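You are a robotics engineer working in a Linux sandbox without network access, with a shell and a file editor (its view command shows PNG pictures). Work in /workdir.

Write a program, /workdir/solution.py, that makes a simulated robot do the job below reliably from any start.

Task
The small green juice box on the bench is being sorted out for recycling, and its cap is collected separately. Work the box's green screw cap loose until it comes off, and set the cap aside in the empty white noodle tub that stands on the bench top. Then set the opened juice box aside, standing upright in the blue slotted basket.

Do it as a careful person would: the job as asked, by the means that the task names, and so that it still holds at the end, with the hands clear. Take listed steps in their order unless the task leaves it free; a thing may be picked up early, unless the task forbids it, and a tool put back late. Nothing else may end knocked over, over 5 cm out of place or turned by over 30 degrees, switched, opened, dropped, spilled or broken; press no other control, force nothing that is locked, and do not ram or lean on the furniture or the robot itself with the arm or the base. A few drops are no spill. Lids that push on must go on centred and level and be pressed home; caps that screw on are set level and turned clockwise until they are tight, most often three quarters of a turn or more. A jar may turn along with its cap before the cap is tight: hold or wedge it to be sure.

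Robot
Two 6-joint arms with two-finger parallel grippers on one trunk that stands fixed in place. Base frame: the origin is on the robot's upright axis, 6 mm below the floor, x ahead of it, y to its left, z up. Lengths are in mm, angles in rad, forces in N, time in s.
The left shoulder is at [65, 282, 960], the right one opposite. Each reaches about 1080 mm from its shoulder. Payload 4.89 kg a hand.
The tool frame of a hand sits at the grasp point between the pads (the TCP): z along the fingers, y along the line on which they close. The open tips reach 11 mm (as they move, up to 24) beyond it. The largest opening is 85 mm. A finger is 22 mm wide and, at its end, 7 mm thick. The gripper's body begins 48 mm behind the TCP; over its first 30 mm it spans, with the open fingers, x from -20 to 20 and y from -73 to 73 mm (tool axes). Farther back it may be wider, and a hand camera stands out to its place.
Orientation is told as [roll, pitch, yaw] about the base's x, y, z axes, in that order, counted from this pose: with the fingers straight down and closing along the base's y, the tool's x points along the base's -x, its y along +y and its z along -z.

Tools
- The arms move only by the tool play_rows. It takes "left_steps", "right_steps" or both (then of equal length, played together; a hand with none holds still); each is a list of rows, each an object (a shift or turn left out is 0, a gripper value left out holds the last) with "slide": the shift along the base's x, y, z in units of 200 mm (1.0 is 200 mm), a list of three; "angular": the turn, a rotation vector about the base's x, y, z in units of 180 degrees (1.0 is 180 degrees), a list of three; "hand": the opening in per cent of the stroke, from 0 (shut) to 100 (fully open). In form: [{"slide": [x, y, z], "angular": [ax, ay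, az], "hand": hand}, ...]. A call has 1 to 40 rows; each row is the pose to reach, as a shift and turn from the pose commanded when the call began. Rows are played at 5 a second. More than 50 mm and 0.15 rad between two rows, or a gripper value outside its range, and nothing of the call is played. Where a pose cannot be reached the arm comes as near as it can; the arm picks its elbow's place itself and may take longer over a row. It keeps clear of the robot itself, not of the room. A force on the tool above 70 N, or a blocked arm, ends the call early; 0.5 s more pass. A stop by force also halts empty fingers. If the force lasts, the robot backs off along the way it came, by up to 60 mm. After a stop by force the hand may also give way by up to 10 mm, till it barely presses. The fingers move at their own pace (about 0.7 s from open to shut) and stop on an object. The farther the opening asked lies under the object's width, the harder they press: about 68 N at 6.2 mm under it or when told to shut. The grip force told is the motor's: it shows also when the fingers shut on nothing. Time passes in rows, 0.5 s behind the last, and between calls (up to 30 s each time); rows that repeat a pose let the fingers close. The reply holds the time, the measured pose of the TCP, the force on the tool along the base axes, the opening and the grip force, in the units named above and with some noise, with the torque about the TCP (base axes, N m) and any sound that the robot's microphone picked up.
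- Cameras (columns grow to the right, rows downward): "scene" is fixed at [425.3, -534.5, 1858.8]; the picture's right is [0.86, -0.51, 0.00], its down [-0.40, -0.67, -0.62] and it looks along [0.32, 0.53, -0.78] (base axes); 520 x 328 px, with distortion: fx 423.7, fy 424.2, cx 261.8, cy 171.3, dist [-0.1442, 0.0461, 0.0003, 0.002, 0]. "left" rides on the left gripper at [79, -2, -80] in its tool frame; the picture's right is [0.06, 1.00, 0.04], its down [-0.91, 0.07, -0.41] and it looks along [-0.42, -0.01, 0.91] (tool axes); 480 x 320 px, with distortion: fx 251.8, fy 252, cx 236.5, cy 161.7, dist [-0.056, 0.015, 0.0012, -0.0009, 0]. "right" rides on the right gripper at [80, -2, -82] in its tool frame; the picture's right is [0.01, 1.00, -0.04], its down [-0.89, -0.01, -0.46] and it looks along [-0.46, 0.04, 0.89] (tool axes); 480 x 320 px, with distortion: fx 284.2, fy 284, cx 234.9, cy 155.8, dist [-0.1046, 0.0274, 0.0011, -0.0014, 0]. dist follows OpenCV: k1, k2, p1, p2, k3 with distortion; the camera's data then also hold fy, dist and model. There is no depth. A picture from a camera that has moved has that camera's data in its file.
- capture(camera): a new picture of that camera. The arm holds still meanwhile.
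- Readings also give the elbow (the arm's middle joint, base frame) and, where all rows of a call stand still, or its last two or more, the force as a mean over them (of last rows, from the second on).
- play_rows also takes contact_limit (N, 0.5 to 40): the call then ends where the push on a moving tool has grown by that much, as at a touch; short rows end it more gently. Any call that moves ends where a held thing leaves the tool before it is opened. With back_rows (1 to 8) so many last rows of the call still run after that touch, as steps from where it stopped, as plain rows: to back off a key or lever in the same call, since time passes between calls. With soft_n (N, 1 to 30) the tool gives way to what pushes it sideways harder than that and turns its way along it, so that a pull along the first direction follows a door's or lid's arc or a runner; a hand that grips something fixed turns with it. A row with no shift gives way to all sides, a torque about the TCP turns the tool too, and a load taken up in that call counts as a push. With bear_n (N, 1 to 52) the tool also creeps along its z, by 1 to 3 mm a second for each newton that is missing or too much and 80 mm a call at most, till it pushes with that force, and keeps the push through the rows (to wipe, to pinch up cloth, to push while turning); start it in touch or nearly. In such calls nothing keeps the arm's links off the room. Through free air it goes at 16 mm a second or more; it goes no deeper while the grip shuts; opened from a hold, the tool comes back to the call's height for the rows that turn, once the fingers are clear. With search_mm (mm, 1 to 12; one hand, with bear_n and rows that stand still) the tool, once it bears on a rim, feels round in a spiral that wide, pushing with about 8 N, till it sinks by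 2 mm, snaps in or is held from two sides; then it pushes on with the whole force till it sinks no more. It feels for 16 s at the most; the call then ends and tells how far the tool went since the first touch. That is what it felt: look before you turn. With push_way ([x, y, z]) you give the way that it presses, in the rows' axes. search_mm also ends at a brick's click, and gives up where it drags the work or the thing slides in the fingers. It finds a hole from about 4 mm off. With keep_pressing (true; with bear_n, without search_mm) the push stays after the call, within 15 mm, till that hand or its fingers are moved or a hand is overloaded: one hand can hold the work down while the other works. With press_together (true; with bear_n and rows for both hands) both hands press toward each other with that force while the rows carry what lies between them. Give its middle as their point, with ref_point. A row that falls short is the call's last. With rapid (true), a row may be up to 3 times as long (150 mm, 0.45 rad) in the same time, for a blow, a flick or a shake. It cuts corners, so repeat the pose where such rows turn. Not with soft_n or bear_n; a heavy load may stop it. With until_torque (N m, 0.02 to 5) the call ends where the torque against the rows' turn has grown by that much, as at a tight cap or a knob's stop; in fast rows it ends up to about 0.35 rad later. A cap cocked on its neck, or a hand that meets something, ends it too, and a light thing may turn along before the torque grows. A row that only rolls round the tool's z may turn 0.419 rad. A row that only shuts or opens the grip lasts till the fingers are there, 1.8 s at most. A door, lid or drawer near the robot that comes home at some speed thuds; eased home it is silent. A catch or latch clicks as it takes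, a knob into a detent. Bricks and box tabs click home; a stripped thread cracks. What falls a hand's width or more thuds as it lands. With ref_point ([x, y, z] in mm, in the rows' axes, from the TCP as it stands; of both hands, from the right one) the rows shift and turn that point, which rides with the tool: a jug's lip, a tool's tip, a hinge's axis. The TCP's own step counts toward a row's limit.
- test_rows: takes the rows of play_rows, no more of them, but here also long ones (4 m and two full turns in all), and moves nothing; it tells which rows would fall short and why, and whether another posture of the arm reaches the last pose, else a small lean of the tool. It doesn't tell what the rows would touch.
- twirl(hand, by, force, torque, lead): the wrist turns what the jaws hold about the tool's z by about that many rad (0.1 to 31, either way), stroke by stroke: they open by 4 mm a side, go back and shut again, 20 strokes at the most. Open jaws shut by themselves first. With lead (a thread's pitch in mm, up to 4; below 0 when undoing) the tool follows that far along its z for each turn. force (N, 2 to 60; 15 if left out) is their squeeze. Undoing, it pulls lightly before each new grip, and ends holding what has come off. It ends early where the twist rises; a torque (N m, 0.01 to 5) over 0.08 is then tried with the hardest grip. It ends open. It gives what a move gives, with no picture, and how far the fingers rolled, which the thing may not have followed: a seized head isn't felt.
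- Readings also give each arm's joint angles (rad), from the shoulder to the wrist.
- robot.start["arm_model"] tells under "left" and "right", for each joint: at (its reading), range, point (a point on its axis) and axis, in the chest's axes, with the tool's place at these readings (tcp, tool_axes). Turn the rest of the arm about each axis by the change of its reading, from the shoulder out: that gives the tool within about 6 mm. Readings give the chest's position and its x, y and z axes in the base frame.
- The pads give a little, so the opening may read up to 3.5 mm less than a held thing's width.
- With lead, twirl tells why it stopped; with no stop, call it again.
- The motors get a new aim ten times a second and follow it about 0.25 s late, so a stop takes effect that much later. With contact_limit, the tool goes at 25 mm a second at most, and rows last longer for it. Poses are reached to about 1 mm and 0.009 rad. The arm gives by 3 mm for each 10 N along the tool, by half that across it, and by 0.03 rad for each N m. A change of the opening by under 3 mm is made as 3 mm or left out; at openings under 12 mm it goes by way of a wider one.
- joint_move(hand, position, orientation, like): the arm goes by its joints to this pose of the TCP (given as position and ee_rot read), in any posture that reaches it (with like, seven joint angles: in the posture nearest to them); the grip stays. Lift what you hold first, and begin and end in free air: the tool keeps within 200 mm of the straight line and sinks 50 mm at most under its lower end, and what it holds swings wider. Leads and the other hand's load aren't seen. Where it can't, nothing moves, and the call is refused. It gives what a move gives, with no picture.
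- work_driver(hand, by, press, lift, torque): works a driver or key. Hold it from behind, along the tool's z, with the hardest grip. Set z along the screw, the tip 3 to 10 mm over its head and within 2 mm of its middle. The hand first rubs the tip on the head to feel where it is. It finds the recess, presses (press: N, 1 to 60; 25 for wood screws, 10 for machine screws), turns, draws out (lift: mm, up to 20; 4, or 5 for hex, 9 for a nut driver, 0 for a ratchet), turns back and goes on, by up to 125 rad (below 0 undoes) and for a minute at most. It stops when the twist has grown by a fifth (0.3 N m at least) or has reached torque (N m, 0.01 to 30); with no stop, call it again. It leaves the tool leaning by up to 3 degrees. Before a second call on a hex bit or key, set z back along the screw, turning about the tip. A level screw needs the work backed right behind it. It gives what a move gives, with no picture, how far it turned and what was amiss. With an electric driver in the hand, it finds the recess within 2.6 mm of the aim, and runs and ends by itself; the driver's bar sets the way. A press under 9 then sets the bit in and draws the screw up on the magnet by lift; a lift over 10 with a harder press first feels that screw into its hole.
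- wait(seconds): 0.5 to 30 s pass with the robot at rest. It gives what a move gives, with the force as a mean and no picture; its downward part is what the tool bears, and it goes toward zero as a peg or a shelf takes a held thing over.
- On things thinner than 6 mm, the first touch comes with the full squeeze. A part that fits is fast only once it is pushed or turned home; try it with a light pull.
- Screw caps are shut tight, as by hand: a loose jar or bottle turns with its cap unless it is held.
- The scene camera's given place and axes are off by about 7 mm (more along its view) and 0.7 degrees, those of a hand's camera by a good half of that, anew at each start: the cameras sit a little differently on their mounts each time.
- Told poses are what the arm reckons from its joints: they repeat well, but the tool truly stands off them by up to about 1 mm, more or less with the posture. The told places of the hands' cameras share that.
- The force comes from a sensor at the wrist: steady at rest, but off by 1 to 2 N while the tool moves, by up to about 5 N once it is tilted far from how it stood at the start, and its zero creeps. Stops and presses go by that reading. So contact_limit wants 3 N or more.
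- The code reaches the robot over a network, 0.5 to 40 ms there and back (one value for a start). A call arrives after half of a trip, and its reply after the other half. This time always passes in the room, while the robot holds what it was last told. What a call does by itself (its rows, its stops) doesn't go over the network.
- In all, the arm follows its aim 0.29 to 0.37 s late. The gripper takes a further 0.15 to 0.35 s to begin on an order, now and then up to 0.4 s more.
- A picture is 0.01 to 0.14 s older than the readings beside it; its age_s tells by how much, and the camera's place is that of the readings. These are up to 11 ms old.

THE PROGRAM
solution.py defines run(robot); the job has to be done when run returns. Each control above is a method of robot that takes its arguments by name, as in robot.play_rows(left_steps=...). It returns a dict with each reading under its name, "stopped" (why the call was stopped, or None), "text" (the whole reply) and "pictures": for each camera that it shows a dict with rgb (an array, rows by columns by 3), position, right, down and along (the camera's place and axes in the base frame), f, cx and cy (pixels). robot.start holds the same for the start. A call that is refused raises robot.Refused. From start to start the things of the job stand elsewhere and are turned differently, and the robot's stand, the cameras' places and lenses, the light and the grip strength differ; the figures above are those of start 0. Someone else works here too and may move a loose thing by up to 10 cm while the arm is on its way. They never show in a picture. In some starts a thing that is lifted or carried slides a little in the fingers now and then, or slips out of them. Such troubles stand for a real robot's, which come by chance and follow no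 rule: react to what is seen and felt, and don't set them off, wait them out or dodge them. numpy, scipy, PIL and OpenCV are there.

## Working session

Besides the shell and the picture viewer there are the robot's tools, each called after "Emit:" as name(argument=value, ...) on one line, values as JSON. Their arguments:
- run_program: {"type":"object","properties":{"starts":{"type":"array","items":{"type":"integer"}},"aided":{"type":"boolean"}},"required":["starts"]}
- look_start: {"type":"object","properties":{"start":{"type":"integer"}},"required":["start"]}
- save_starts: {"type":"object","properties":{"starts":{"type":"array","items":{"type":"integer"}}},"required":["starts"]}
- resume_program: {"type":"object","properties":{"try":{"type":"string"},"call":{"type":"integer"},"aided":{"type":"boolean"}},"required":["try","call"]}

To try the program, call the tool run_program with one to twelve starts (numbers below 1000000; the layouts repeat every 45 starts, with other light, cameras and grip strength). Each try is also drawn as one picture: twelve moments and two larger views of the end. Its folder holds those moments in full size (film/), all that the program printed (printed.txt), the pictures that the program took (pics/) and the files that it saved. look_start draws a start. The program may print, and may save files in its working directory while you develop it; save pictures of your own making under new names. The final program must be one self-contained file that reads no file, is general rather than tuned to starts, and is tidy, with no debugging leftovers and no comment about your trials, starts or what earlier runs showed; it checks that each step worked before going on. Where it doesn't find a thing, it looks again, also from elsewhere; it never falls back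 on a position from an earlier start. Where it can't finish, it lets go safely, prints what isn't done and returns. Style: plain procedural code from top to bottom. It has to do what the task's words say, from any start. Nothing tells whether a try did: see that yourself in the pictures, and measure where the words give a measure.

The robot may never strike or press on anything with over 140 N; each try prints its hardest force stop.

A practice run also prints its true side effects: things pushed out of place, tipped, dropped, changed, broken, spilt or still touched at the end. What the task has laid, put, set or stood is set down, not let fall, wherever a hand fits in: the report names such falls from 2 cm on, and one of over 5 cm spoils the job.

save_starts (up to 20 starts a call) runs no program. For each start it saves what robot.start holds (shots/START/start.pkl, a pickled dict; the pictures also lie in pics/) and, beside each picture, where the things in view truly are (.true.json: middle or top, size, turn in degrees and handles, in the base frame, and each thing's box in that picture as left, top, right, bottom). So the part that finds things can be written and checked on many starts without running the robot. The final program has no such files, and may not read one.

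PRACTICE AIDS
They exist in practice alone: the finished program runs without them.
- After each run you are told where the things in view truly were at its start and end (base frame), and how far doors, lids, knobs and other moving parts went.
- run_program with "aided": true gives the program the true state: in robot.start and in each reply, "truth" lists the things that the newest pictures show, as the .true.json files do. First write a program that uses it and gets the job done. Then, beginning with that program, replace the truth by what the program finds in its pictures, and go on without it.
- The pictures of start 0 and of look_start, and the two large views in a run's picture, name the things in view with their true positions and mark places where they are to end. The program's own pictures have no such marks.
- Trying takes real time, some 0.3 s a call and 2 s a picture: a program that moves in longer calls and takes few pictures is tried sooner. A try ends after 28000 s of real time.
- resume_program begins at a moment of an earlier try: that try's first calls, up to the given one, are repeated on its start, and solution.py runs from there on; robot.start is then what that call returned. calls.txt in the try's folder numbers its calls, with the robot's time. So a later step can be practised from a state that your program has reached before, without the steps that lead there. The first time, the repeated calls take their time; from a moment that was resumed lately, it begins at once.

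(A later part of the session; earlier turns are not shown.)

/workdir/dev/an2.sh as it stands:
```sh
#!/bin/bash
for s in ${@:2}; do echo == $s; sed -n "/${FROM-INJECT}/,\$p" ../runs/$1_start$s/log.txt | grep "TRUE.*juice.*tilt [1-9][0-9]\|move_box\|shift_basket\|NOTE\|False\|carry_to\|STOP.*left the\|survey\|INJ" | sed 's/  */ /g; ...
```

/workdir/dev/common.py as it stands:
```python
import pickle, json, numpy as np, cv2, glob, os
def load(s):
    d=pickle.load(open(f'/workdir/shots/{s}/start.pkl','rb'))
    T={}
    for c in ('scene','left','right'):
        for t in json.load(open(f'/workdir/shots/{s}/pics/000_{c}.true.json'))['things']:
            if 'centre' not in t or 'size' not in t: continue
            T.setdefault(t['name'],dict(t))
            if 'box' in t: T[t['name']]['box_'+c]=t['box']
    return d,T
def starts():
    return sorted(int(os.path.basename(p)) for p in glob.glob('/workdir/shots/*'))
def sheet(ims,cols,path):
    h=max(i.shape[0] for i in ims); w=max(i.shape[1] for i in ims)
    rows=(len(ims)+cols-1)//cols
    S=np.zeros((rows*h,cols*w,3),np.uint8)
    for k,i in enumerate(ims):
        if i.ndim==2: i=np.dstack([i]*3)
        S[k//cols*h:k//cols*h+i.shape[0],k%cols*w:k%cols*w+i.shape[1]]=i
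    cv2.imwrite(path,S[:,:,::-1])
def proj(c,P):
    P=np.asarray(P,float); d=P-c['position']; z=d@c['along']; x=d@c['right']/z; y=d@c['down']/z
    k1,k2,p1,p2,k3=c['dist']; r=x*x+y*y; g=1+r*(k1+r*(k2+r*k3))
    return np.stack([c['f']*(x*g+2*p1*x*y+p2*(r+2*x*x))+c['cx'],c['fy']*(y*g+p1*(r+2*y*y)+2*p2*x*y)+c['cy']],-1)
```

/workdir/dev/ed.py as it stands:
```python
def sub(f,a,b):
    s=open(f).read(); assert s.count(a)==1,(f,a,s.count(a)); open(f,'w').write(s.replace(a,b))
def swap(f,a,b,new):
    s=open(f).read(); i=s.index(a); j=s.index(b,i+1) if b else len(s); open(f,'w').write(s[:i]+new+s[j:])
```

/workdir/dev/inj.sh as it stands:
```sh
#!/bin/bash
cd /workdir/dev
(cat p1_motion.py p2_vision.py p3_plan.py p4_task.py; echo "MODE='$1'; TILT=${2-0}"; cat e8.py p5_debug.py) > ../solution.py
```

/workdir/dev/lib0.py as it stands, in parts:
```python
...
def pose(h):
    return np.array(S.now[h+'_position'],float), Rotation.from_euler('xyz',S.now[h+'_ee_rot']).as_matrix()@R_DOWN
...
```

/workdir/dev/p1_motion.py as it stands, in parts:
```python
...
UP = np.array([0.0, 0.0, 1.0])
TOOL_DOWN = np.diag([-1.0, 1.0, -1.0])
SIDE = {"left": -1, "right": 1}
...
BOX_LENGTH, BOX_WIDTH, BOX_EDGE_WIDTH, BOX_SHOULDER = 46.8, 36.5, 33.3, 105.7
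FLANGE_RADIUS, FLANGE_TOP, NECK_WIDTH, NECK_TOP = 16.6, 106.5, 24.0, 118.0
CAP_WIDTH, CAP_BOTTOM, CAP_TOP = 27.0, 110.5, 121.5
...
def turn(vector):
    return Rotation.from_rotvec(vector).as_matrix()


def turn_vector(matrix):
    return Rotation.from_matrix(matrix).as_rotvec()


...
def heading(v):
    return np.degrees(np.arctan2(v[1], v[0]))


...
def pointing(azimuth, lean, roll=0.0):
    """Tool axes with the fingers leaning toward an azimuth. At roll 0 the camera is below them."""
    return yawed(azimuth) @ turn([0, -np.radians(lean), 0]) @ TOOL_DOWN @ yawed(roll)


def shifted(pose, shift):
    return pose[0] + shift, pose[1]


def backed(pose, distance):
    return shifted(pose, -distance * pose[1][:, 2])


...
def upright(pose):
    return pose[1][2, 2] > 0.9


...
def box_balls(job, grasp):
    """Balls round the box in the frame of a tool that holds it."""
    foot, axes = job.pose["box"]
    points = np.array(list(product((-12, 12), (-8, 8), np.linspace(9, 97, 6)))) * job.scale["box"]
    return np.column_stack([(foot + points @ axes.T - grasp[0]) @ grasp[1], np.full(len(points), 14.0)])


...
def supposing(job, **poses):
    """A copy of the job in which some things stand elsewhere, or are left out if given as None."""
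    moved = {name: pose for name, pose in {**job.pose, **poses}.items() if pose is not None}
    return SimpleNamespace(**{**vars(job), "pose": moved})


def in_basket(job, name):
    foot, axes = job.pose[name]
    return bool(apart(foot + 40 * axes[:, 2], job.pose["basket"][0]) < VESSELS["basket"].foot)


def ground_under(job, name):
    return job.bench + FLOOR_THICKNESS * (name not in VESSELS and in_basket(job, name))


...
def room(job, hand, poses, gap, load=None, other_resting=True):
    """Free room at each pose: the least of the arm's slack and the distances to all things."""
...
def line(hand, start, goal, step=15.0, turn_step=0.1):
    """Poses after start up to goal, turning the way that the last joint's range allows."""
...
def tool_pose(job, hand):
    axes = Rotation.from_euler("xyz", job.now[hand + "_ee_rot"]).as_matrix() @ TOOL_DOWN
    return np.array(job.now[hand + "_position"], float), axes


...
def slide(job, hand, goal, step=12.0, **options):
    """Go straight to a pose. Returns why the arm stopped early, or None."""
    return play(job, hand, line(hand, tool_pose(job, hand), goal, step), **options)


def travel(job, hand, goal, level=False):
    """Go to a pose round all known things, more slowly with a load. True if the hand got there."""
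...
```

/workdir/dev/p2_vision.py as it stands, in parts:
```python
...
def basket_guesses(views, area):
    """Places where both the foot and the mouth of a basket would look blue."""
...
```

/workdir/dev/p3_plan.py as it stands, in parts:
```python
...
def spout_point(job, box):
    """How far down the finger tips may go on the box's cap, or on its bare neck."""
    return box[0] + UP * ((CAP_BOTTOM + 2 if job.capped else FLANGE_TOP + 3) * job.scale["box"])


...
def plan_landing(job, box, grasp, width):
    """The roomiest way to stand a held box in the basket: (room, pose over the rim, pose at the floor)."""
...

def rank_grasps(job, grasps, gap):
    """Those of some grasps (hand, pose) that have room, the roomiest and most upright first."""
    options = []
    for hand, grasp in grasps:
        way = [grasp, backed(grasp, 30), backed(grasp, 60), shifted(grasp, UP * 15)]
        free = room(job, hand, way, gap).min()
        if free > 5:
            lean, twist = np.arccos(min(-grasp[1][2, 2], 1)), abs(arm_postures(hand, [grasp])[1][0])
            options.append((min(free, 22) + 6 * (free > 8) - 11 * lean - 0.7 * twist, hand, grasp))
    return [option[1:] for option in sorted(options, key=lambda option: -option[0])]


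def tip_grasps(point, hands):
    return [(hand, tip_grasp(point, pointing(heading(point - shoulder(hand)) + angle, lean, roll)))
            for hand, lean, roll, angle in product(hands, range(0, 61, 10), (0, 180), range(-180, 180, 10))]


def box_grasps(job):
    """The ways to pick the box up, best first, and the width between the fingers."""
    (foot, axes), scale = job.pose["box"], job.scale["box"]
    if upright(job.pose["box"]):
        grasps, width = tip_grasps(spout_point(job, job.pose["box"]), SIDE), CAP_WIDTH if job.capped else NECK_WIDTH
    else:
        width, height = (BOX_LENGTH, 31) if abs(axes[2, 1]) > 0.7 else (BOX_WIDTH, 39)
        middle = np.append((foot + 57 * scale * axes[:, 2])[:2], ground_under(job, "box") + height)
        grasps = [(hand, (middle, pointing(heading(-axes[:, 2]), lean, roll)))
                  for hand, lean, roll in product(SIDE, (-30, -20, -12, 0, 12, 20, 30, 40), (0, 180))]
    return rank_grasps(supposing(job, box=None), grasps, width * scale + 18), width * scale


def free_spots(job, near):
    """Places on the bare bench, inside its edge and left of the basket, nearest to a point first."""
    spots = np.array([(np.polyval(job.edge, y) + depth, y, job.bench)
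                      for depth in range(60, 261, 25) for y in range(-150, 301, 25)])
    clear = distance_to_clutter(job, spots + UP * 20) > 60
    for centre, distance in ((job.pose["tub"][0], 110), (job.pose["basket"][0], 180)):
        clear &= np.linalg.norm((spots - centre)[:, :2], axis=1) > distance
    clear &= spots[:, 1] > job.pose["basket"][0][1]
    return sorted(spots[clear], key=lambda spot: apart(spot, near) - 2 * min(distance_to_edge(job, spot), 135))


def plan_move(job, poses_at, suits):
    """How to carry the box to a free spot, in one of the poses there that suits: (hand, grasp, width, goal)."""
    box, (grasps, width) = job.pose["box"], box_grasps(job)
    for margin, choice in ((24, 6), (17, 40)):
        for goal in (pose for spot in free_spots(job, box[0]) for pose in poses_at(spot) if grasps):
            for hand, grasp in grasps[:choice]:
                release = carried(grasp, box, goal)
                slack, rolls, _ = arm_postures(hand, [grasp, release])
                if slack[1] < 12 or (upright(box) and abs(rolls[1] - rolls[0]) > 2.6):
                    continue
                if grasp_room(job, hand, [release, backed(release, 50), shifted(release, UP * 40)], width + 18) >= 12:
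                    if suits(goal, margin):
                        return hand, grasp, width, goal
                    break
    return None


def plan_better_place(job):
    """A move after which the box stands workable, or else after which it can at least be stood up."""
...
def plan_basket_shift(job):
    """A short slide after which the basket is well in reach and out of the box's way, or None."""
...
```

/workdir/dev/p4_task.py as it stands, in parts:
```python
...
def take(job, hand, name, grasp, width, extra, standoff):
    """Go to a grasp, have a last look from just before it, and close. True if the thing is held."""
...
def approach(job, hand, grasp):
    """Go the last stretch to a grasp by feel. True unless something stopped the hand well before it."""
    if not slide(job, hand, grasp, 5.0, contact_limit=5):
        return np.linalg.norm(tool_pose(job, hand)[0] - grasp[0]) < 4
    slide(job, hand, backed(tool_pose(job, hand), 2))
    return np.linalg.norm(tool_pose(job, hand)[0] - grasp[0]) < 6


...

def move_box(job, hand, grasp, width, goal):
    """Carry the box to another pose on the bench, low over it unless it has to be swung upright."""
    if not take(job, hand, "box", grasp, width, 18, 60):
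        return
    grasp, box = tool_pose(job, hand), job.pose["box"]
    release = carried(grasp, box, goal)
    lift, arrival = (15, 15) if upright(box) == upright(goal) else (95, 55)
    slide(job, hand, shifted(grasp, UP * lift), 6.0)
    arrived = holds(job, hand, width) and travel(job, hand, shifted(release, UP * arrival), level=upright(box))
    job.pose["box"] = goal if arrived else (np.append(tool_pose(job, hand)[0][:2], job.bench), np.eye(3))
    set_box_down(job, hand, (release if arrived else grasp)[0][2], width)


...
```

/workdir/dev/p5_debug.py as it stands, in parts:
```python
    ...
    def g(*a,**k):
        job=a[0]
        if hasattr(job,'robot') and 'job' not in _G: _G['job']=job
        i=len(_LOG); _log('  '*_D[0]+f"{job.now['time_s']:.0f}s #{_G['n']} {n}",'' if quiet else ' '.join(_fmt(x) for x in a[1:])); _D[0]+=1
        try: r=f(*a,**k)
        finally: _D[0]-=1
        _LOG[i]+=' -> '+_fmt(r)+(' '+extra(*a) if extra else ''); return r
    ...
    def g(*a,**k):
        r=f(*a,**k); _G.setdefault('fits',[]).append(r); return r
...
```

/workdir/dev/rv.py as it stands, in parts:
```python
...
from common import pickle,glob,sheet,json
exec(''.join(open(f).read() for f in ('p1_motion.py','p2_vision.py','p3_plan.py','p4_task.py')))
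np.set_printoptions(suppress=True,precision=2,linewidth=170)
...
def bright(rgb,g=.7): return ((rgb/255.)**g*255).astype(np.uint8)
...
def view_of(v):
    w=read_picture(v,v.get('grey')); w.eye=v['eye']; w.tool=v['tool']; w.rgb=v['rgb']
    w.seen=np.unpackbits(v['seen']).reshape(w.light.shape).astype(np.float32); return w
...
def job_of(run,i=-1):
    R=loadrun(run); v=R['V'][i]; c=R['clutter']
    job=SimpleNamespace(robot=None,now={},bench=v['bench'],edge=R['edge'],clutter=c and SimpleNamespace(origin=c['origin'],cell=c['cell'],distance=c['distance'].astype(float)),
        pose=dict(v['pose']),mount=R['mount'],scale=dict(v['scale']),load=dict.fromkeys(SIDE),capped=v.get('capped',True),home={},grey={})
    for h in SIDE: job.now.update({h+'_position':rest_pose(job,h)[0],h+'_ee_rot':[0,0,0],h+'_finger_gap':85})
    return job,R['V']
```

```bash
cd /workdir/dev && cat > e10.py <<'EOF'
from ed import *
f='p3_plan.py'
swap(f,'def rank_grasps(job, grasps, gap):','            lean, twist = np.arccos','''def rank_grasps(job, grasps, gap, standoff=60, least=5):
    """Those of some grasps (hand, pose) that have room, the roomiest and most upright first."""
    options = []
    for hand, grasp in grasps:
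        way = [backed(grasp, distance) for distance in range(0, standoff + 1, 30)] + [shifted(grasp, UP * 15)]
        free = room(job, hand, way, gap).min()
        if free > least:
''')
swap(f,'def box_grasps(job):','def free_spots','''def lying_grasps(job, height, distances, leans, sways):
    """Grasps across a lying box at some distances from its foot, leaning along it and swaying across it."""
    foot, axes = job.pose["box"]
    return [(hand, (np.append((foot + distance * axes[:, 2])[:2], ground_under(job, "box") + height),
                    turn(np.radians(sway) * axes[:, 2]) @ pointing(heading(-axes[:, 2]), lean, roll)))
            for hand, distance, lean, sway, roll in product(SIDE, distances, leans, sways, (0, 180))]


def box_grasps(job):
    """The ways to pick the box up, best first, the width between the fingers and the length of the approach."""
    box, standoff, least = job.pose["box"], 60, 5
    width, height = (BOX_LENGTH, 31) if abs(box[1][2, 1]) > 0.7 else (BOX_WIDTH, 39)
    if upright(box):
        grasps, width = tip_grasps(spout_point(job, box), SIDE), CAP_WIDTH if job.capped else NECK_WIDTH
    elif in_basket(job, "box"):
        grasps = lying_grasps(job, height, range(39, 76, 9), range(-15, 16, 5), (-10, 0, 10))
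        standoff, least = 210, -1
    else:
        grasps = lying_grasps(job, height, (57,), (-30, -15, 0, 12, 20, 30, 40), (0,))
    width *= job.scale["box"]
    return rank_grasps(supposing(job, box=None), grasps, width + 18, standoff, least), width, standoff


''')
sub(f,'''    """How to carry the box to a free spot, in one of the poses there that suits: (hand, grasp, width, goal)."""
    box, (grasps, width) = ''','''    """How to carry the box to a free spot, in one of the poses there that suits: the arguments of move_box."""
    box, (grasps, width, standoff) = ''')
sub(f,'return hand, grasp, width, goal','return hand, grasp, width, standoff, goal')
f='p4_task.py'
sub(f,'def move_box(job, hand, grasp, width, goal):','def move_box(job, hand, grasp, width, standoff, goal):')
sub(f,'take(job, hand, "box", grasp, width, 18, 60)','take(job, hand, "box", grasp, width, 18, standoff)')
sub(f,'''    slide(job, hand, shifted(grasp, UP * lift), 6.0)
''','''    slide(job, hand, backed(grasp, standoff) if in_basket(job, "box") else shifted(grasp, UP * lift), 6.0)
''')
EOF
python e10.py && cat > t5.py <<'EOF'
from rv import *
for s in (2,4,7,12,18):
    job,V=job_of(f'026_start{s}')
    t=time.time(); g=box_grasps(job); p=plan_better_place(job); print(s,len(g[0]),p and (p[0],p[1][0],p[1][1][:,2],p[-1][0],p[-1][1][:,2]),round(time.time()-t,1))
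    if not p:
        t=time.time(); print('  shift',plan_basket_shift(job),round(time.time()-t,1))
EOF
python t5.py
```

```text
2 8 ('right', array([ 910.33, -223.81,  797.48]), array([ 0.19,  0.03, -0.98]), array([929.25, -25.  , 776.63]), array([-1., -0.,  0.])) 8.4
4 12 ('left', array([883.04, -14.67, 803.34]), array([ 0.19,  0.02, -0.98]), array([857.62, 125.  , 785.96]), array([-1., -0.,  0.])) 5.7
7 4 ('right', array([ 886.6 , -150.67,  801.11]), array([ 0.,  0., -1.]), array([904.5 ,  50.  , 783.12]), array([-1.,  0.,  0.])) 6.7
12 3 ('right', array([867.89, -87.53, 787.6 ]), array([ 0.06, -0.06, -1.  ]), array([818.25,  50.  , 771.65]), array([-1., -0.,  0.])) 4.1
18 3 ('right', array([870.82,  26.72, 807.21]), array([ 0.13,  0.14, -0.98]), array([761.25,  75.  , 788.36]), array([-1., -0.,  0.])) 3.2
```

```bash
cd /workdir/dev && ./inj.sh over 0.25 && python -m py_compile ../solution.py
```

```text
(no output)
```

Emit:
run_program(starts=[2,4,7,12,18,20,24,27], aided=true)

```text
start 2: the program ran to its end; ended at 414 s after 269 calls; force stops 0; side effects: juice was dropped, not set down; picture: runs/027_start2/film.png
truly, at the start (base frame, mm): juice box middle [747.0, -23.0, 813.0], turned -131.0 degrees; noodle tub middle [860.0, 170.0, 797.0], turned 81.0 degrees; lid middle [747.0, -23.0, 870.0], turned -131.0 degrees; waste basket middle [894.0, -217.0, 859.0], turned 9.0 degrees
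truly, at the end (base frame, mm): juice box middle [914.0, -217.0, 817.0], turned -16.0 degrees; noodle tub middle [860.0, 170.0, 797.0], turned 81.0 degrees; blue waste basket top [892.0, -213.0, 758.0], turned -1.0 degrees

start 4: the program ran to its end; ended at 540 s after 351 calls; force stops 0; side effects: none; picture: runs/027_start4/film.png
truly, at the start (base frame, mm): juice box middle [840.0, 291.0, 819.0], turned -1.0 degrees; noodle tub middle [726.0, 274.0, 803.0], turned -116.0 degrees; blue waste basket top [898.0, -46.0, 764.0], turned -12.0 degrees; lid middle [840.0, 291.0, 876.0], turned -1.0 degrees; waste basket middle [898.0, -46.0, 865.0], turned -12.0 degrees
truly, at the end (base frame, mm): juice box middle [921.0, -49.0, 823.0], turned -10.0 degrees; noodle tub middle [726.0, 274.0, 803.0], turned -116.0 degrees; blue waste basket top [898.0, -46.0, 764.0], turned -14.0 degrees; lid middle [725.0, 275.0, 770.0], turned 44.0 degrees

start 7: the program ran to its end; ended at 467 s after 299 calls; force stops 0; side effects: none; picture: runs/027_start7/film.png
truly, at the start (base frame, mm): juice box middle [828.0, 143.0, 818.0], turned -106.0 degrees; noodle tub middle [719.0, 298.0, 802.0], turned 124.0 degrees; blue waste basket top [883.0, -109.0, 763.0], turned -4.0 degrees; lid middle [828.0, 143.0, 875.0], turned -106.0 degrees; waste basket middle [883.0, -109.0, 864.0], turned -4.0 degrees
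truly, at the end (base frame, mm): juice box middle [883.0, -106.0, 822.0], turned -15.0 degrees; noodle tub middle [719.0, 298.0, 802.0], turned 124.0 degrees; blue waste basket top [882.0, -106.0, 763.0], turned -2.0 degrees

start 12: the program ran to its end; ended at 359 s after 248 calls; force stops 0; side effects: juice tipped; juice was dropped, not set down; picture: runs/027_start12/film.png
truly, at the start (base frame, mm): juice box middle [747.0, 11.0, 812.0], turned -162.0 degrees; noodle tub middle [795.0, 423.0, 796.0], turned 72.0 degrees; blue waste basket top [868.0, -95.0, 757.0], turned -6.0 degrees; lid middle [747.0, 11.0, 869.0], turned -162.0 degrees; waste basket middle [868.0, -95.0, 858.0], turned -6.0 degrees
truly, at the end (base frame, mm): juice box middle [879.0, -107.0, 775.0], turned 160.0 degrees; noodle tub middle [796.0, 423.0, 796.0], turned 72.0 degrees; lid middle [796.0, 424.0, 762.0], turned -116.0 degrees
Not done: standing the box in the basket

start 18: the program ran to its end; ended at 355 s after 266 calls; force stops 0; side effects: none; picture: runs/027_start18/film.png
truly, at the start (base frame, mm): juice box middle [1024.0, 213.0, 823.0], turned -155.0 degrees; noodle tub middle [765.0, 599.0, 806.0], turned 49.0 degrees; blue waste basket top [869.0, 20.0, 767.0], turned 11.0 degrees; waste basket middle [869.0, 20.0, 869.0], turned 11.0 degrees; green basket's bag middle [949.0, 629.0, 902.0]; green basket's bag drawstring middle [956.0, 635.0, 905.0]; waste basket middle [950.0, 628.0, 869.0], turned 6.0 degrees
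truly, at the end (base frame, mm): juice box middle [747.0, 174.0, 823.0], turned 7.0 degrees; noodle tub middle [766.0, 599.0, 806.0], turned 49.0 degrees; blue waste basket top [869.0, 20.0, 767.0], turned 11.0 degrees
Stopped: row 1 steps farther than a row can; nothing moved
Not done: standing the box in the basket

start 20: the program ran to its end; ended at 289 s after 206 calls; force stops 0; side effects: juice tipped; juice was dropped, not set down; picture: runs/027_start20/film.png
truly, at the start (base frame, mm): juice box middle [735.0, 165.0, 816.0], turned -152.0 degrees; noodle tub middle [731.0, 268.0, 800.0], turned 76.0 degrees; lid middle [735.0, 165.0, 873.0], turned -152.0 degrees; waste basket middle [861.0, -6.0, 863.0], turned 0.0 degrees; outer folded bag strip middle [993.0, 375.0, 769.0], its own corners [[885.0, 432.0, 758.0], [888.0, 312.0, 758.0], [995.0, 315.0, 758.0], [992.0, 435.0, 758.0]], 37% lying open; paper ball middle [977.0, 162.0, 779.0], turned -38.0 degrees; bin bag roll middle [1013.0, 375.0, 776.0], turned -88.0 degrees; inner folded bag strip middle [1013.0, 375.0, 774.0], its own corners [[993.0, 435.0, 758.0], [996.0, 315.0, 758.0], [1018.0, 316.0, 758.0], [1014.0, 435.0, 758.0]], 15% lying open; green basket's bag middle [986.0, 596.0, 896.0]
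truly, at the end (base frame, mm): juice box middle [348.0, 152.0, 16.0], turned 75.0 degrees; noodle tub middle [731.0, 268.0, 800.0], turned 76.0 degrees; light switch rocker middle [390.0, -726.0, 1190.0], turned to 7.0 degrees (shut -7.0, open 7.0); lid middle [732.0, 267.0, 767.0], turned -116.0 degrees
truly, parts that move: light switch rocker turns from -7 (shut) to 7 (open) degrees: 7 at the start, 7 to 7 on the way, 7 at the end
Not done: standing the box in the basket

start 24: the program ran to its end; ended at 388 s after 259 calls; force stops 0; side effects: none; picture: runs/027_start24/film.png
truly, at the start (base frame, mm): juice box middle [815.0, 294.0, 823.0], turned 0.0 degrees; noodle tub middle [829.0, 420.0, 806.0], turned -123.0 degrees; blue waste basket top [930.0, -110.0, 767.0], turned 7.0 degrees; lid middle [815.0, 294.0, 880.0], turned 0.0 degrees
truly, at the end (base frame, mm): juice box middle [951.0, -108.0, 827.0], turned 19.0 degrees; noodle tub middle [830.0, 420.0, 806.0], turned -123.0 degrees; lid middle [830.0, 420.0, 773.0], turned -41.0 degrees

start 27: the program ran to its end; ended at 461 s after 289 calls; force stops 0; side effects: none; picture: runs/027_start27/film.png
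truly, at the start (base frame, mm): juice box middle [820.0, 70.0, 819.0], turned 75.0 degrees; noodle tub middle [815.0, 210.0, 803.0], turned 108.0 degrees; blue waste basket top [910.0, -134.0, 764.0], turned 4.0 degrees; lid middle [820.0, 70.0, 876.0], turned 75.0 degrees; green basket's bag middle [1095.0, 433.0, 899.0]; waste basket middle [910.0, -134.0, 865.0], turned 4.0 degrees; green basket's bag drawstring middle [1103.0, 437.0, 902.0]; waste basket middle [1096.0, 431.0, 865.0], turned -6.0 degrees
truly, at the end (base frame, mm): juice box middle [930.0, -138.0, 823.0], turned 74.0 degrees; noodle tub middle [817.0, 210.0, 803.0], turned 108.0 degrees; blue waste basket top [909.0, -131.0, 764.0], turned 9.0 degrees
```

```bash
cd /workdir/dev && tail -22 ../runs/027_start18/log.txt | cut -c1-200; tail -22 ../runs/027_start18/calls.txt | cut -c1-200; ./an2.sh 027 12 2
```

```text
    320s #240 still_there box right -> True
      320s #241 find_thing  -> [fit<[742.7 203.5 763.5] az0 ln0 x0> s1.005 sup0.78 n164] box[v47] all [(0.78, 164), (0.78, 164), (0.25, 164), (0.25, 164)]
    320s #241 seize right <[740.7 203.5 855.8] az0 ln22 x0> 36.7 24 85 -> True
      323s #243 approach right <[740.7 203.5 855.8] az0 ln22 x0> -> True | at [740.2 203.9 855.3] gap 61.1 sq 0.0 F [-0.1, -0.7, -0.4]
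      327s #244 close_on right 36.7 22 -> True | at [740.1 203.7 855.5] gap 35.2 sq 33.7 F [0.0, -0.8, -0.3]
  330s #247 carry_to_basket 36.7
    333s #248 sag <[740.1 203.7 855.5] az-0 ln22 x0> 36.7 -> 7.5
      TRUE v48 juice box [742.0, 203.0, 851.0] z[792.0, 910.0] yaw 0.0 tilt 0
    333s #249 travel right <[732.6 185.9 885.5] az7 ln22 x7> -> True | at [732.4 186.2 885.6] gap 34.9 sq 33.8 F [0.9, -0.3, -2.6]
    334s #251 sag <[740.1 203.7 855.5] az-0 ln22 x0> 36.7 -> 5.7
      TRUE v49 juice box [734.0, 186.0, 851.0] z[792.0, 910.0] yaw 7.0 tilt 0
    334s #252 travel right <[ 732.6  185.9 1099.7] az7 ln22 x7> -> True | at [ 732.3  186.1 1099.2] gap 34.9 sq 33.3 F [0.4, -0.7, -2.5]
    336s #254 lower_into_basket <[740.1 203.7 855.5] az-0 ln22 x0> 36.7
      336s #254 sag <[740.1 203.7 855.5] az-0 ln22 x0> 36.7 -> 6.5
        TRUE v50 juice box [734.0, 186.0, 1065.0] z[1006.0, 1124.0] yaw 7.0 tilt 0
      336s #255 travel right <[ 840.4   24.8 1106.3] az-6 ln22 x-6>
336s #255 free_hands  -> True
  336s #255 travel right <[744.9 175.  912.6] az7 ln22 x7> -> True | at [745.3 175.1 913.1] gap 34.9 sq 34.1 F [0.2, -0.4, -2.0]
  STOP #258 play_rows stopped in row 22 (right hand): the force on the tool changed by as much as was asked; the commanded pose now   
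  344s #258 let_go right 53.2 <[722.7 171.8 913.1] az7 ln22 x7> -> None | at [721.8 172.1 912.9] gap 85.1 sq 0.1 F [0.6, -0.6, -0.5]
348s #261 restore_basket  -> True
348s #261 travel right <[ 540.  -380.  1102.6] az0 ln0 x180> -> True | at [ 540.6 -380.1 1102.7] gap 85.1 sq 0.0 F [0.3, -0.2, 0.3]
244 326.9 s play_rows
245 328.2 s play_rows
246 329.4 s play_rows
247 330.5 s play_rows
248 332.6 s play_rows
249 332.6 s capture
250 332.6 s test_rows
251 333.7 s play_rows
252 333.7 s capture
253 333.8 s test_rows
254 336.4 s play_rows
255 336.4 s capture
256 336.5 s test_rows
257 339.0 s play_rows
258 343.9 s play_rows
259 345.2 s play_rows
260 346.9 s play_rows
261 348.1 s play_rows
262 348.2 s test_rows
263 353.3 s play_rows
264 353.3 s test_rows
265 354.8 s play_rows
== 12
INJECT over 8 10 [ 876.5 -68.1 1090.2]
 TRUE v25 juice box [874.0, -81.0, 775.0] z[756.0, 795.0] yaw 163.0 tilt 90
 200s #137 make_workable -> False
 215s #155 survey [basket] -> True
 249s #187 shift_basket [ 9.7 -21.7 0. ] -> None
 TRUE v41 juice box [879.0, -107.0, 775.0] z[756.0, 795.0] yaw 160.0 tilt 90
 318s #212 survey [basket] -> True
== 2
INJECT over 10 13 [ 908.1 -189.6 1102.1]
 TRUE v22 juice box [906.0, -196.0, 777.0] z[757.0, 796.0] yaw 165.0 tilt 90
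 172s #125 move_box right <[ 903.3 -208.7 790.5] az-15 ln10 x75> 46.9 210 <[907. 0. 769.3] az180 ln90 x-90> -> None
 172s #125 take right box <[ 903.3 -208.7 790.5] az-15 ln10 x75> 46.9 18 210 -> False
 179s #128 seize right <[ 902. -210.2 790.5] az-15 ln10 x75> 46.9 18 210 -> False
 182s #130 approach right <[ 902. -210.2 790.5] az-15 ln10 x75> -> False | at [ 875.1 -203.1 949.7] gap 64.7 sq 0.1 F [-0.1, 0.1, -0.5]
 194s #141 move_box right <[ 903.2 -201.2 790.5] az75 ln5 x75> 46.8 210 <[854.2 -25. 769.3] az-180 ln90 x-90> -> None
 TRUE v32 juice box [791.0, -24.0, 773.0] z[753.0, 792.0] yaw 90.0 tilt 90
 253s #166 move_box left <[795.8 -23.7 786.5] az0 ln40 x-180> 47.5 60 <[850. 0. 755.5] az0 ln0 x40> -> None
 253s #166 take left box <[795.8 -23.7 786.5] az0 ln40 x-180> 47.5 18 60 -> False
 266s #172 still_there box left -> False
 TRUE v34 juice box [739.0, -74.0, 773.0] z[753.0, 792.0] yaw 88.0 tilt 90
 TRUE v35 juice box [728.0, -87.0, 773.0] z[753.0, 792.0] yaw 91.0 tilt 90
 283s #187 move_box right <[729.3 -88. 786.5] az0 ln20 x-180> 47.4 60 <[772.2 -25. 755.5] az0 ln0 x160> -> None
 342s #221 carry_to_basket 36.4 -> True
 376s #240 shift_basket [ -5.5 -27.5 0. ] -> None
```

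```bash
cd /workdir/dev && cat ../runs/027_start18/printed.txt; cat > t5.py <<'EOF'
from rv import *
job,V=job_of('027_start18',50)
v=V[50]; start=v['tool']
job.now.update(right_position=start[0],right_ee_rot=Rotation.from_matrix(start[1]@TOOL_DOWN.T).as_euler('xyz'),right_finger_gap=34.9)
taken=(np.array([740.1,203.7,855.5]),pointing(0,22,180)); grasp=shifted(taken,UP*6.5)
job.load['right']=box_balls(job,grasp)
free,over,floor=plan_landing(job,job.pose['box'],grasp,36.7); print(free,over[0])
class R:
    def test_rows(s,**k):
        for r in k['right_steps']: print(r)
        return {'text':'fall short'}
job.robot=R()
travel(job,'right',over,level=True)
EOF
python t5.py; sed -n '/253s #166 move_box/,/283s #187/p' ../runs/027_start2/log.txt | cut -c1-190
```

```text
Stopped: row 1 steps farther than a row can; nothing moved
Not done: standing the box in the basket
14.344698507233936 [ 840.35   24.8  1106.25]
{'slide': [0.06002912191465555, -0.08960975725781381, 0.003916665445752869], 'angular': [6.510071455048826e-05, 0.00010768793556265088, -0.008323979489749458]}
{'slide': [0.1200582438293111, -0.17921951451562776, 0.007833330891505738], 'angular': [0.0001302014291009753, 0.00021537587112529364, -0.016647958979498917]}
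{'slide': [0.18008736574396722, -0.26882927177344157, 0.011749996337259745], 'angular': [0.00019530214365146364, 0.0003230638066879556, -0.024971938469248375]}
{'slide': [0.24011648765862276, -0.35843902903125546, 0.015666661783012615], 'angular': [0.00026040285820195147, 0.0004307517422505994, -0.033295917958997834]}
{'slide': [0.3001456095732783, -0.4480487862890694, 0.019583327228765483], 'angular': [0.0003255035727524385, 0.0005384396778132575, -0.04161989744874732]}
{'slide': [0.36017473148793383, -0.5376585435468832, 0.02349999267451835], 'angular': [0.00039060428730292675, 0.0006461276133758909, -0.049943876938496744]}
{'slide': [0.42020385340259, -0.6272683008046971, 0.027416658120272358], 'angular': [0.00045570500185341384, 0.0007538155489385502, -0.05826785642824623]}
{'slide': [0.4802329753172455, -0.7168780580625109, 0.03133332356602523], 'angular': [0.0005208057164039024, 0.000861503484501211, -0.06659183591799568]}
{'slide': [0.5402620972319011, -0.8064878153203249, 0.035249989011778095], 'angular': [0.0005859064309543877, 0.0009691914200638643, -0.07491581540774513]}
    253s #166 move_box left <[795.8 -23.7 786.5] az0 ln40 x-180> 47.5 60 <[850.    0.  755.5] az0 ln0 x40> -> None
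      253s #166 take left box <[795.8 -23.7 786.5] az0 ln40 x-180> 47.5 18 60 -> False
        253s #166 travel right <[ 540.  -380.  1095.5] az0 ln0 x180> -> True | at [ 540.2 -380.  1095.4] gap 85.1 sq 0.0 F [-0.5, -0.3, -0.2]
        263s #170 travel left <[757.3 -24.  832.5] az0 ln40 x-180> -> True | at [757.3 -24.2 832.1] gap 85.1 sq 0.1 F [-0.5, -1.1, -1.0]
        266s #172 still_there box left -> False
          TRUE v34 juice box [739.0, -74.0, 773.0] z[753.0, 792.0] yaw 88.0 tilt 90
          266s #173 find_thing  -> [fit<[798.  -66.1 774. ] az178 ln90 x-92> s1.015 sup0.48 n143] box[v34] all [(0.48, 143), (0.35, 50), (0.34, 125), (0.29, 82)]
    266s #173 locate box (right,left) -> True
      266s #173 travel left <[ 540.   380.  1095.5] az0 ln0 x180> -> True | at [ 539.9  380.3 1095.6] gap 85.1 sq 0.0 F [0.5, -0.6, -0.6]
      271s #175 travel right <[768.1 -71.  902.5] az0 ln0 x148> -> True | at [767.6 -71.7 902.8] gap 85.1 sq 0.0 F [-0.5, 0.0, 0.1]
      TRUE v35 juice box [728.0, -87.0, 773.0] z[753.0, 792.0] yaw 91.0 tilt 90
      275s #178 travel right <[816.5   7.2 902.5] az0 ln0 x148> -> True | at [816.9   6.6 902.9] gap 85.1 sq 0.0 F [0.0, -0.1, -0.6]
      276s #181 find_thing  -> [fit<[785.8 -87.5 770.5] az-180 ln90 x-90> s1.010 sup0.74 n409] box[v35,v36] all [(0.74, 409), (0.37, 307), (0.31, 251), (0.24, 399)]
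      276s #181 travel right <[ 699.5 -134.1  903.7] az0 ln0 x146> -> True | at [ 699.4 -132.8  903.1] gap 85.1 sq 0.1 F [-0.2, 0.2, -0.2]
      281s #184 travel right <[750.5 -57.5 903.7] az0 ln0 x146> -> True | at [750.3 -57.5 903.9] gap 85.1 sq 0.1 F [-0.5, -0.4, -0.2]
      283s #187 find_thing  -> [fit<[786.3 -87.6 769.5] az-180 ln90 x-90> s1.012 sup0.72 n382] box[v37,v38] all [(0.72, 382), (0.22, 294), (0.21, 317), (0.18, 196)]
```

```bash
cd /workdir/dev && cat > ../solution.py <<'EOF'
import numpy as np
def run(robot):
    print(robot.start['right_position'],robot.start['right_ee_rot'],robot.start['right_joint angles'])
    s=np.array([0.06002912191465555, -0.08960975725781381, 0.003916665445752869]); a=np.array([6.510071455048826e-05, 0.00010768793556265088, -0.008323979489749458])
    T={'same':[{'slide':(s*k).tolist(),'angular':(a*k).tolist()} for k in range(1,10)],
       'zero':[{'slide':(s*k).tolist(),'angular':(a*k).tolist()} for k in range(0,10)],
       'tiny':[{'slide':[0,0,0],'angular':[1e-17,-3e-18,2e-17]},{'slide':s.tolist(),'angular':a.tolist()}],
       'tiny2':[{'slide':[0,0,0],'angular':[0,1e-170,0]},{'slide':s.tolist(),'angular':a.tolist()}],
       'nan':[{'slide':[0,0,0],'angular':[float('nan'),0,0]}],
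       'long':[{'slide':[0,0,.5],'angular':[0,0,0]}],
       'long2':[{'slide':[0,0,30],'angular':[0,0,0]}],
       'turn':[{'slide':[0,0,0],'angular':[0,0,.89]}]}
    for k,rows in T.items():
        try: print(k,robot.test_rows(right_steps=rows)['text'][:150])
        except robot.Refused as e: print(k,'REFUSED',e)
    try: robot.play_rows(right_steps=T['long'])
    except robot.Refused as e: print('play REFUSED',e)
EOF
```

```text
(no output)
```

Emit:
resume_program(try="027_start18", call=255, aided=true)

```text
start 18: the program ran to its end; ended at 337 s after 9 calls; force stops 0; side effects: juice is still touched; picture: runs/028_start18/film.png
truly, at the start (base frame, mm): juice box middle [1024.0, 213.0, 823.0], turned -155.0 degrees; noodle tub middle [765.0, 599.0, 806.0], turned 49.0 degrees; blue waste basket top [869.0, 20.0, 767.0], turned 11.0 degrees; waste basket middle [869.0, 20.0, 869.0], turned 11.0 degrees; green basket's bag middle [949.0, 629.0, 902.0]; green basket's bag drawstring middle [956.0, 635.0, 905.0]; waste basket middle [950.0, 628.0, 869.0], turned 6.0 degrees
truly, at the end (base frame, mm): juice box middle [734.0, 186.0, 1065.0], turned 7.0 degrees; noodle tub middle [766.0, 599.0, 806.0], turned 49.0 degrees; blue waste basket top [869.0, 20.0, 767.0], turned 11.0 degrees; waste basket middle [869.0, 20.0, 869.0], turned 11.0 degrees; paper ball middle [915.0, 204.0, 787.0], turned -111.0 degrees
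[732.3, 186.3, 1099.3] [0.002, 0.388, -3.018] [0.635, 0.942, 0.0, 0.422, 1.705, 1.759, -2.662]
same every row is in reach
zero every row is in reach
tiny every row is in reach
tiny2 every row is in reach
nan REFUSED NaN is not a number from -2.22222 to 2.22222
long right hand would fall short: row 1 (row 1: joint 3 at its end (1 is at the shoulder); short by 51.0 mm and 0.0 rad; no clear posture reaches the last 
long2 REFUSED 30 is not a number from -7.5 to 7.5
turn right hand would fall short: row 1 (row 1: joint 6 at its end (1 is at the shoulder); short by 1.0 mm and 2.409 rad; no clear posture reaches the last
play REFUSED row 1 steps farther than a row can; nothing moved
```

```bash
cd /workdir/dev && cat ../runs/028_start18/calls.txt | tail -4; ls ../runs/027_start18; (cat p1_motion.py; cat <<'EOF'
def run(robot):
    job=SimpleNamespace(robot=robot,now=robot.start)
    rng=np.random.default_rng(0); bad=0
    for i in range(300):
        start=tool_pose(job,'right')
        start=(start[0],turn(rng.normal(size=3)*1e-3)@start[1])
        goal=(np.array([840.4,24.8,1106.3])+rng.normal(size=3)*.05,turn(rng.normal(size=3)*2e-3)@pointing(-6.4,22,180))
        route=[goal] if i%2 else [start,goal,goal]
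        poses=[p for a,b in zip([start]+route,route) for p in line('right',a,b,22,.08)]
        rows=[{"slide": ((p - start[0]) / 200).tolist(), "angular": (turn_vector(r @ start[1].T) / np.pi).tolist()} for p,r in poses]
        try: robot.test_rows(right_steps=rows)
        except robot.Refused as e:
            bad+=1
            if bad<5: print(i,e,rows[0])
    print('bad',bad)
EOF
) > ../solution.py
```

```text
258 336.5 s test_rows
259 336.5 s test_rows
260 336.5 s test_rows
261 336.5 s test_rows
calls.txt
film
film.png
log.txt
pics
printed.txt
solution.py
views.pkl
```

Emit:
resume_program(try="027_start18", call=255, aided=true)

```text
start 18: the program ran to its end; ended at 338 s after 300 calls; force stops 0; side effects: juice is still touched; picture: runs/029_start18/film.png
truly, at the start (base frame, mm): juice box middle [1024.0, 213.0, 823.0], turned -155.0 degrees; noodle tub middle [765.0, 599.0, 806.0], turned 49.0 degrees; blue waste basket top [869.0, 20.0, 767.0], turned 11.0 degrees; waste basket middle [869.0, 20.0, 869.0], turned 11.0 degrees; green basket's bag middle [949.0, 629.0, 902.0]; green basket's bag drawstring middle [956.0, 635.0, 905.0]; waste basket middle [950.0, 628.0, 869.0], turned 6.0 degrees
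truly, at the end (base frame, mm): juice box middle [734.0, 186.0, 1065.0], turned 7.0 degrees; noodle tub middle [766.0, 599.0, 806.0], turned 49.0 degrees; blue waste basket top [869.0, 20.0, 767.0], turned 11.0 degrees; waste basket middle [869.0, 20.0, 869.0], turned 11.0 degrees; paper ball middle [915.0, 204.0, 787.0], turned -111.0 degrees
bad 0
```

```bash
cd /workdir/dev && (cat p1_motion.py; cat <<'EOF'
def run(robot):
    job=SimpleNamespace(robot=robot,now=robot.start)
    start=tool_pose(job,'right')
    ys=np.linspace(-.2,0,2001); tr=[np.trace(turn(UP*y)@start[1]) for y in ys]; y0=ys[np.argmin(tr)]
    print(y0,min(tr),-np.pi-robot.start['right_ee_rot'][2])
    bad=[]
    for i in range(-60,60):
        rows=[{"slide":[.2,-.3,0],"angular":[0,0,(y0+(i*40+k)*2e-6)/np.pi]} for k in range(40)]
        try: robot.test_rows(right_steps=rows)
        except robot.Refused as e: bad.append((i,str(e)[:12]))
    print('bad',bad)
EOF
) > ../solution.py
```

```text
(no output)
```

Emit:
resume_program(try="027_start18", call=255, aided=true)

```text
start 18: the program ran to its end; ended at 337 s after 120 calls; force stops 0; side effects: juice is still touched; picture: runs/030_start18/film.png
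truly, at the start (base frame, mm): juice box middle [1024.0, 213.0, 823.0], turned -155.0 degrees; noodle tub middle [765.0, 599.0, 806.0], turned 49.0 degrees; blue waste basket top [869.0, 20.0, 767.0], turned 11.0 degrees; waste basket middle [869.0, 20.0, 869.0], turned 11.0 degrees; green basket's bag middle [949.0, 629.0, 902.0]; green basket's bag drawstring middle [956.0, 635.0, 905.0]; waste basket middle [950.0, 628.0, 869.0], turned 6.0 degrees
truly, at the end (base frame, mm): juice box middle [734.0, 186.0, 1065.0], turned 7.0 degrees; noodle tub middle [766.0, 599.0, 806.0], turned 49.0 degrees; blue waste basket top [869.0, 20.0, 767.0], turned 11.0 degrees; waste basket middle [869.0, 20.0, 869.0], turned 11.0 degrees; paper ball middle [915.0, 204.0, 787.0], turned -111.0 degrees
-0.1144 -0.9999999999936036 -0.12459265358979321
bad []
```

```bash
cd /workdir/dev && sed -n '/INJECT/,$p' ../runs/027_start12/log.txt | grep -v "travel\|plan_better_place -> None\|plan_better_place  -> None" | cut -c1-190 | head -50; grep -h "find_thing.* basket\[v[0-9]*,v[0-9]*\]" ../runs/02[5-7]*/log.txt | sed 's/.*sup\([0-9.]*\).*/\1/; s/.*-> \[\].*/0/' | sort | uniq -c | awk '{printf "%s:%s ",$2,$1}'
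```

```text
INJECT over 8 10 [ 876.5  -68.1 1090.2]
    193s #128 let_go right 54.7 <[ 876.5  -68.2 1090.4] az61 ln15 x26> -> None | at [ 876.5  -68.2 1090.4] gap 85.2 sq 0.1 F [-0.2, -0.4, -0.3]
  197s #131 locate basket (right) -> True
    TRUE v25 juice box [874.0, -81.0, 775.0] z[756.0, 795.0] yaw 163.0 tilt 90
    TRUE v25 waste basket [857.0, -74.0, 858.0] z[753.0, 963.0] yaw -11.0 tilt 0
    200s #137 find_thing  -> [fit<[858.5 -72.5 753.3] az0 ln0 x0> s0.995 sup1.00 n283] basket[v25,v26] all [(1.0, 283), (0.12, 322)]
  200s #137 make_workable  -> False
    200s #137 locate box (right,left) -> True
      204s #143 find_thing  -> [fit<[893.1 -24.6 773.4] az-108 ln90 x-18> s1.001 sup0.73 n319] box[v27,v28] all [(0.73, 319), (0.43, 202), (0.39, 223), (0.37, 229)]
      210s #149 find_thing  -> [fit<[893.6 -24.5 773.4] az-108 ln90 x-18> s1.002 sup0.71 n288] box[v29,v30] all [(0.71, 288), (0.38, 180), (0.35, 159), (0.34, 154)]
    210s #149 locate basket (right) -> True
      215s #155 find_thing  -> [] basket[v31,v32] all [(0.18, 173), (0.1, 243)]
      215s #155 survey [basket] -> True
        244s #181 find_thing  -> [fit<[858.1 -74.9 752.5] az0 ln0 x-0> s0.996 sup0.64 n638] basket[v33,v34,v35,v36,v37,v38] all [(0.64, 638), (0.15, 506)]
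      249s #187 find_thing  -> [fit<[857.9 -74.6 753.1] az0 ln0 x0> s0.996 sup0.98 n276] basket[v39,v40] all [(0.98, 276), (0.12, 313)]
    249s #187 plan_basket_shift  -> None
249s #187 free_hands  -> True
249s #187 restore_basket  -> True
  249s #187 shift_basket [  9.7 -21.7   0. ] -> None
    249s #187 plan_pinch [  9.7 -21.7   0. ] -> (left,<[825.6  14.2 958.2] az-70 ln8 x20>)
    292s #194 seize left <[825.6  14.2 958.2] az-70 ln8 x20> 12.0 24 50 -> True
      294s #196 approach left <[825.6  14.2 958.2] az-70 ln8 x20> -> True | at [826.1  14.1 958.6] gap 36.4 sq 0.1 F [-0.5, 0.8, 1.0]
      296s #197 close_on left 12.0 22 -> True | at [826.5  14.2 958.6] gap 11.6 sq 26.5 F [-0.5, -0.4, 0.5]
    301s #200 let_go left 36.0 <[ 832.    -1.6 1009.2] az-69 ln8 x20> -> None | at [ 831.7   -1.6 1010. ] gap 85.2 sq 0.0 F [-0.7, 0.6, -0.3]
    307s #204 locate basket (right) -> True
      TRUE v41 juice box [879.0, -107.0, 775.0] z[756.0, 795.0] yaw 160.0 tilt 90
      TRUE v41 waste basket [863.0, -99.0, 858.0] z[753.0, 963.0] yaw -14.0 tilt 0
      318s #212 find_thing  -> [] basket[v41,v42] all [(0.1, 314), (0.09, 323)]
      318s #212 survey [basket] -> True
        349s #238 find_thing  -> [fit<[864.  -99.8 754.5] az0 ln0 x-0> s0.994 sup0.67 n606] basket[v43,v44,v45,v46,v47,v48] all [(0.67, 606), (0.16, 369)]
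      353s #244 find_thing  -> [fit<[ 863.5 -100.   754.1] az0 ln0 x0> s0.994 sup0.97 n275] basket[v49,v50] all [(0.97, 275), (0.12, 322)]
0:4 0.87:1 0.92:3 0.94:2 0.95:4 0.96:9 0.97:20 0.98:23 0.99:25 1.00:7 
```

```bash
cd /workdir/dev && grep "find_thing.*-> \[\] basket" ../runs/0*/log.txt | cut -c1-150; cat > t5.py <<'EOF'
from rv import *
job,V=job_of('027_start12',31)
ims=[]
for ids in ((25,26),(31,32),(41,42)):
    vs=[view_of(V[i]) for i in ids]; f=V[ids[0]]['pose']['basket'][0]
    print(ids,[v.grey for v in vs],V[ids[0]]['grey'],f,basket_guesses(vs,(f-[170,170,0],f+[170,170,0])))
    ims+=[bright(vs[0].rgb),bright(vs[1].rgb),np.dstack([(vs[0].blue*vs[0].seen*255).astype(np.uint8)]*3)]
sheet(ims,3,'../view/b.png')
EOF
python t5.py
```

```text
../runs/026_start12/log.txt:      210s #154 find_thing  -> [] basket[v31,v32] all [(0.17, 166), (0.14, 234)]
../runs/026_start14/log.txt:    195s #133 find_thing  -> [] basket[v25,v26] all [(0.23, 323), (0.19, 319)]
../runs/026_start14/log.txt:      225s #159 find_thing  -> [] basket[v27,v28,v29,v30,v31,v32] all [(0.18, 665), (0.11, 684)]
../runs/026_start14/log.txt:      266s #191 find_thing  -> [] basket[v27,v28,v29,v30,v31,v32,v33,v34,v35,v36,v37,v38] all [(0.16, 1143), (0.1, 1105)]
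../runs/027_start12/log.txt:      215s #155 find_thing  -> [] basket[v31,v32] all [(0.18, 173), (0.1, 243)]
../runs/027_start12/log.txt:      318s #212 find_thing  -> [] basket[v41,v42] all [(0.1, 314), (0.09, 323)]
(25, 26) [array([-0.08,  0.08], dtype=float32), array([-0.08,  0.08], dtype=float32)] [-0.06  0.07] [867.63 -96.39 754.65] [array([857.63, -76.39, 754.65]), array([857.63,  58.61, 754.65])]
(31, 32) [array([-0.08,  0.08], dtype=float32), array([-0.08,  0.08], dtype=float32)] [-0.06  0.07] [858.52 -72.49 753.27] [array([788.52, -47.49, 753.27]), array([ 788.52, -147.49,  753.27])]
(41, 42) [array([-0.05,  0.05], dtype=float32), array([-0.06,  0.05], dtype=float32)] [-0.06  0.07] [866.65 -96.68 753.09] [array([ 971.65, -136.68,  753.09]), array([ 911.65, -216.68,  753.09])]
```

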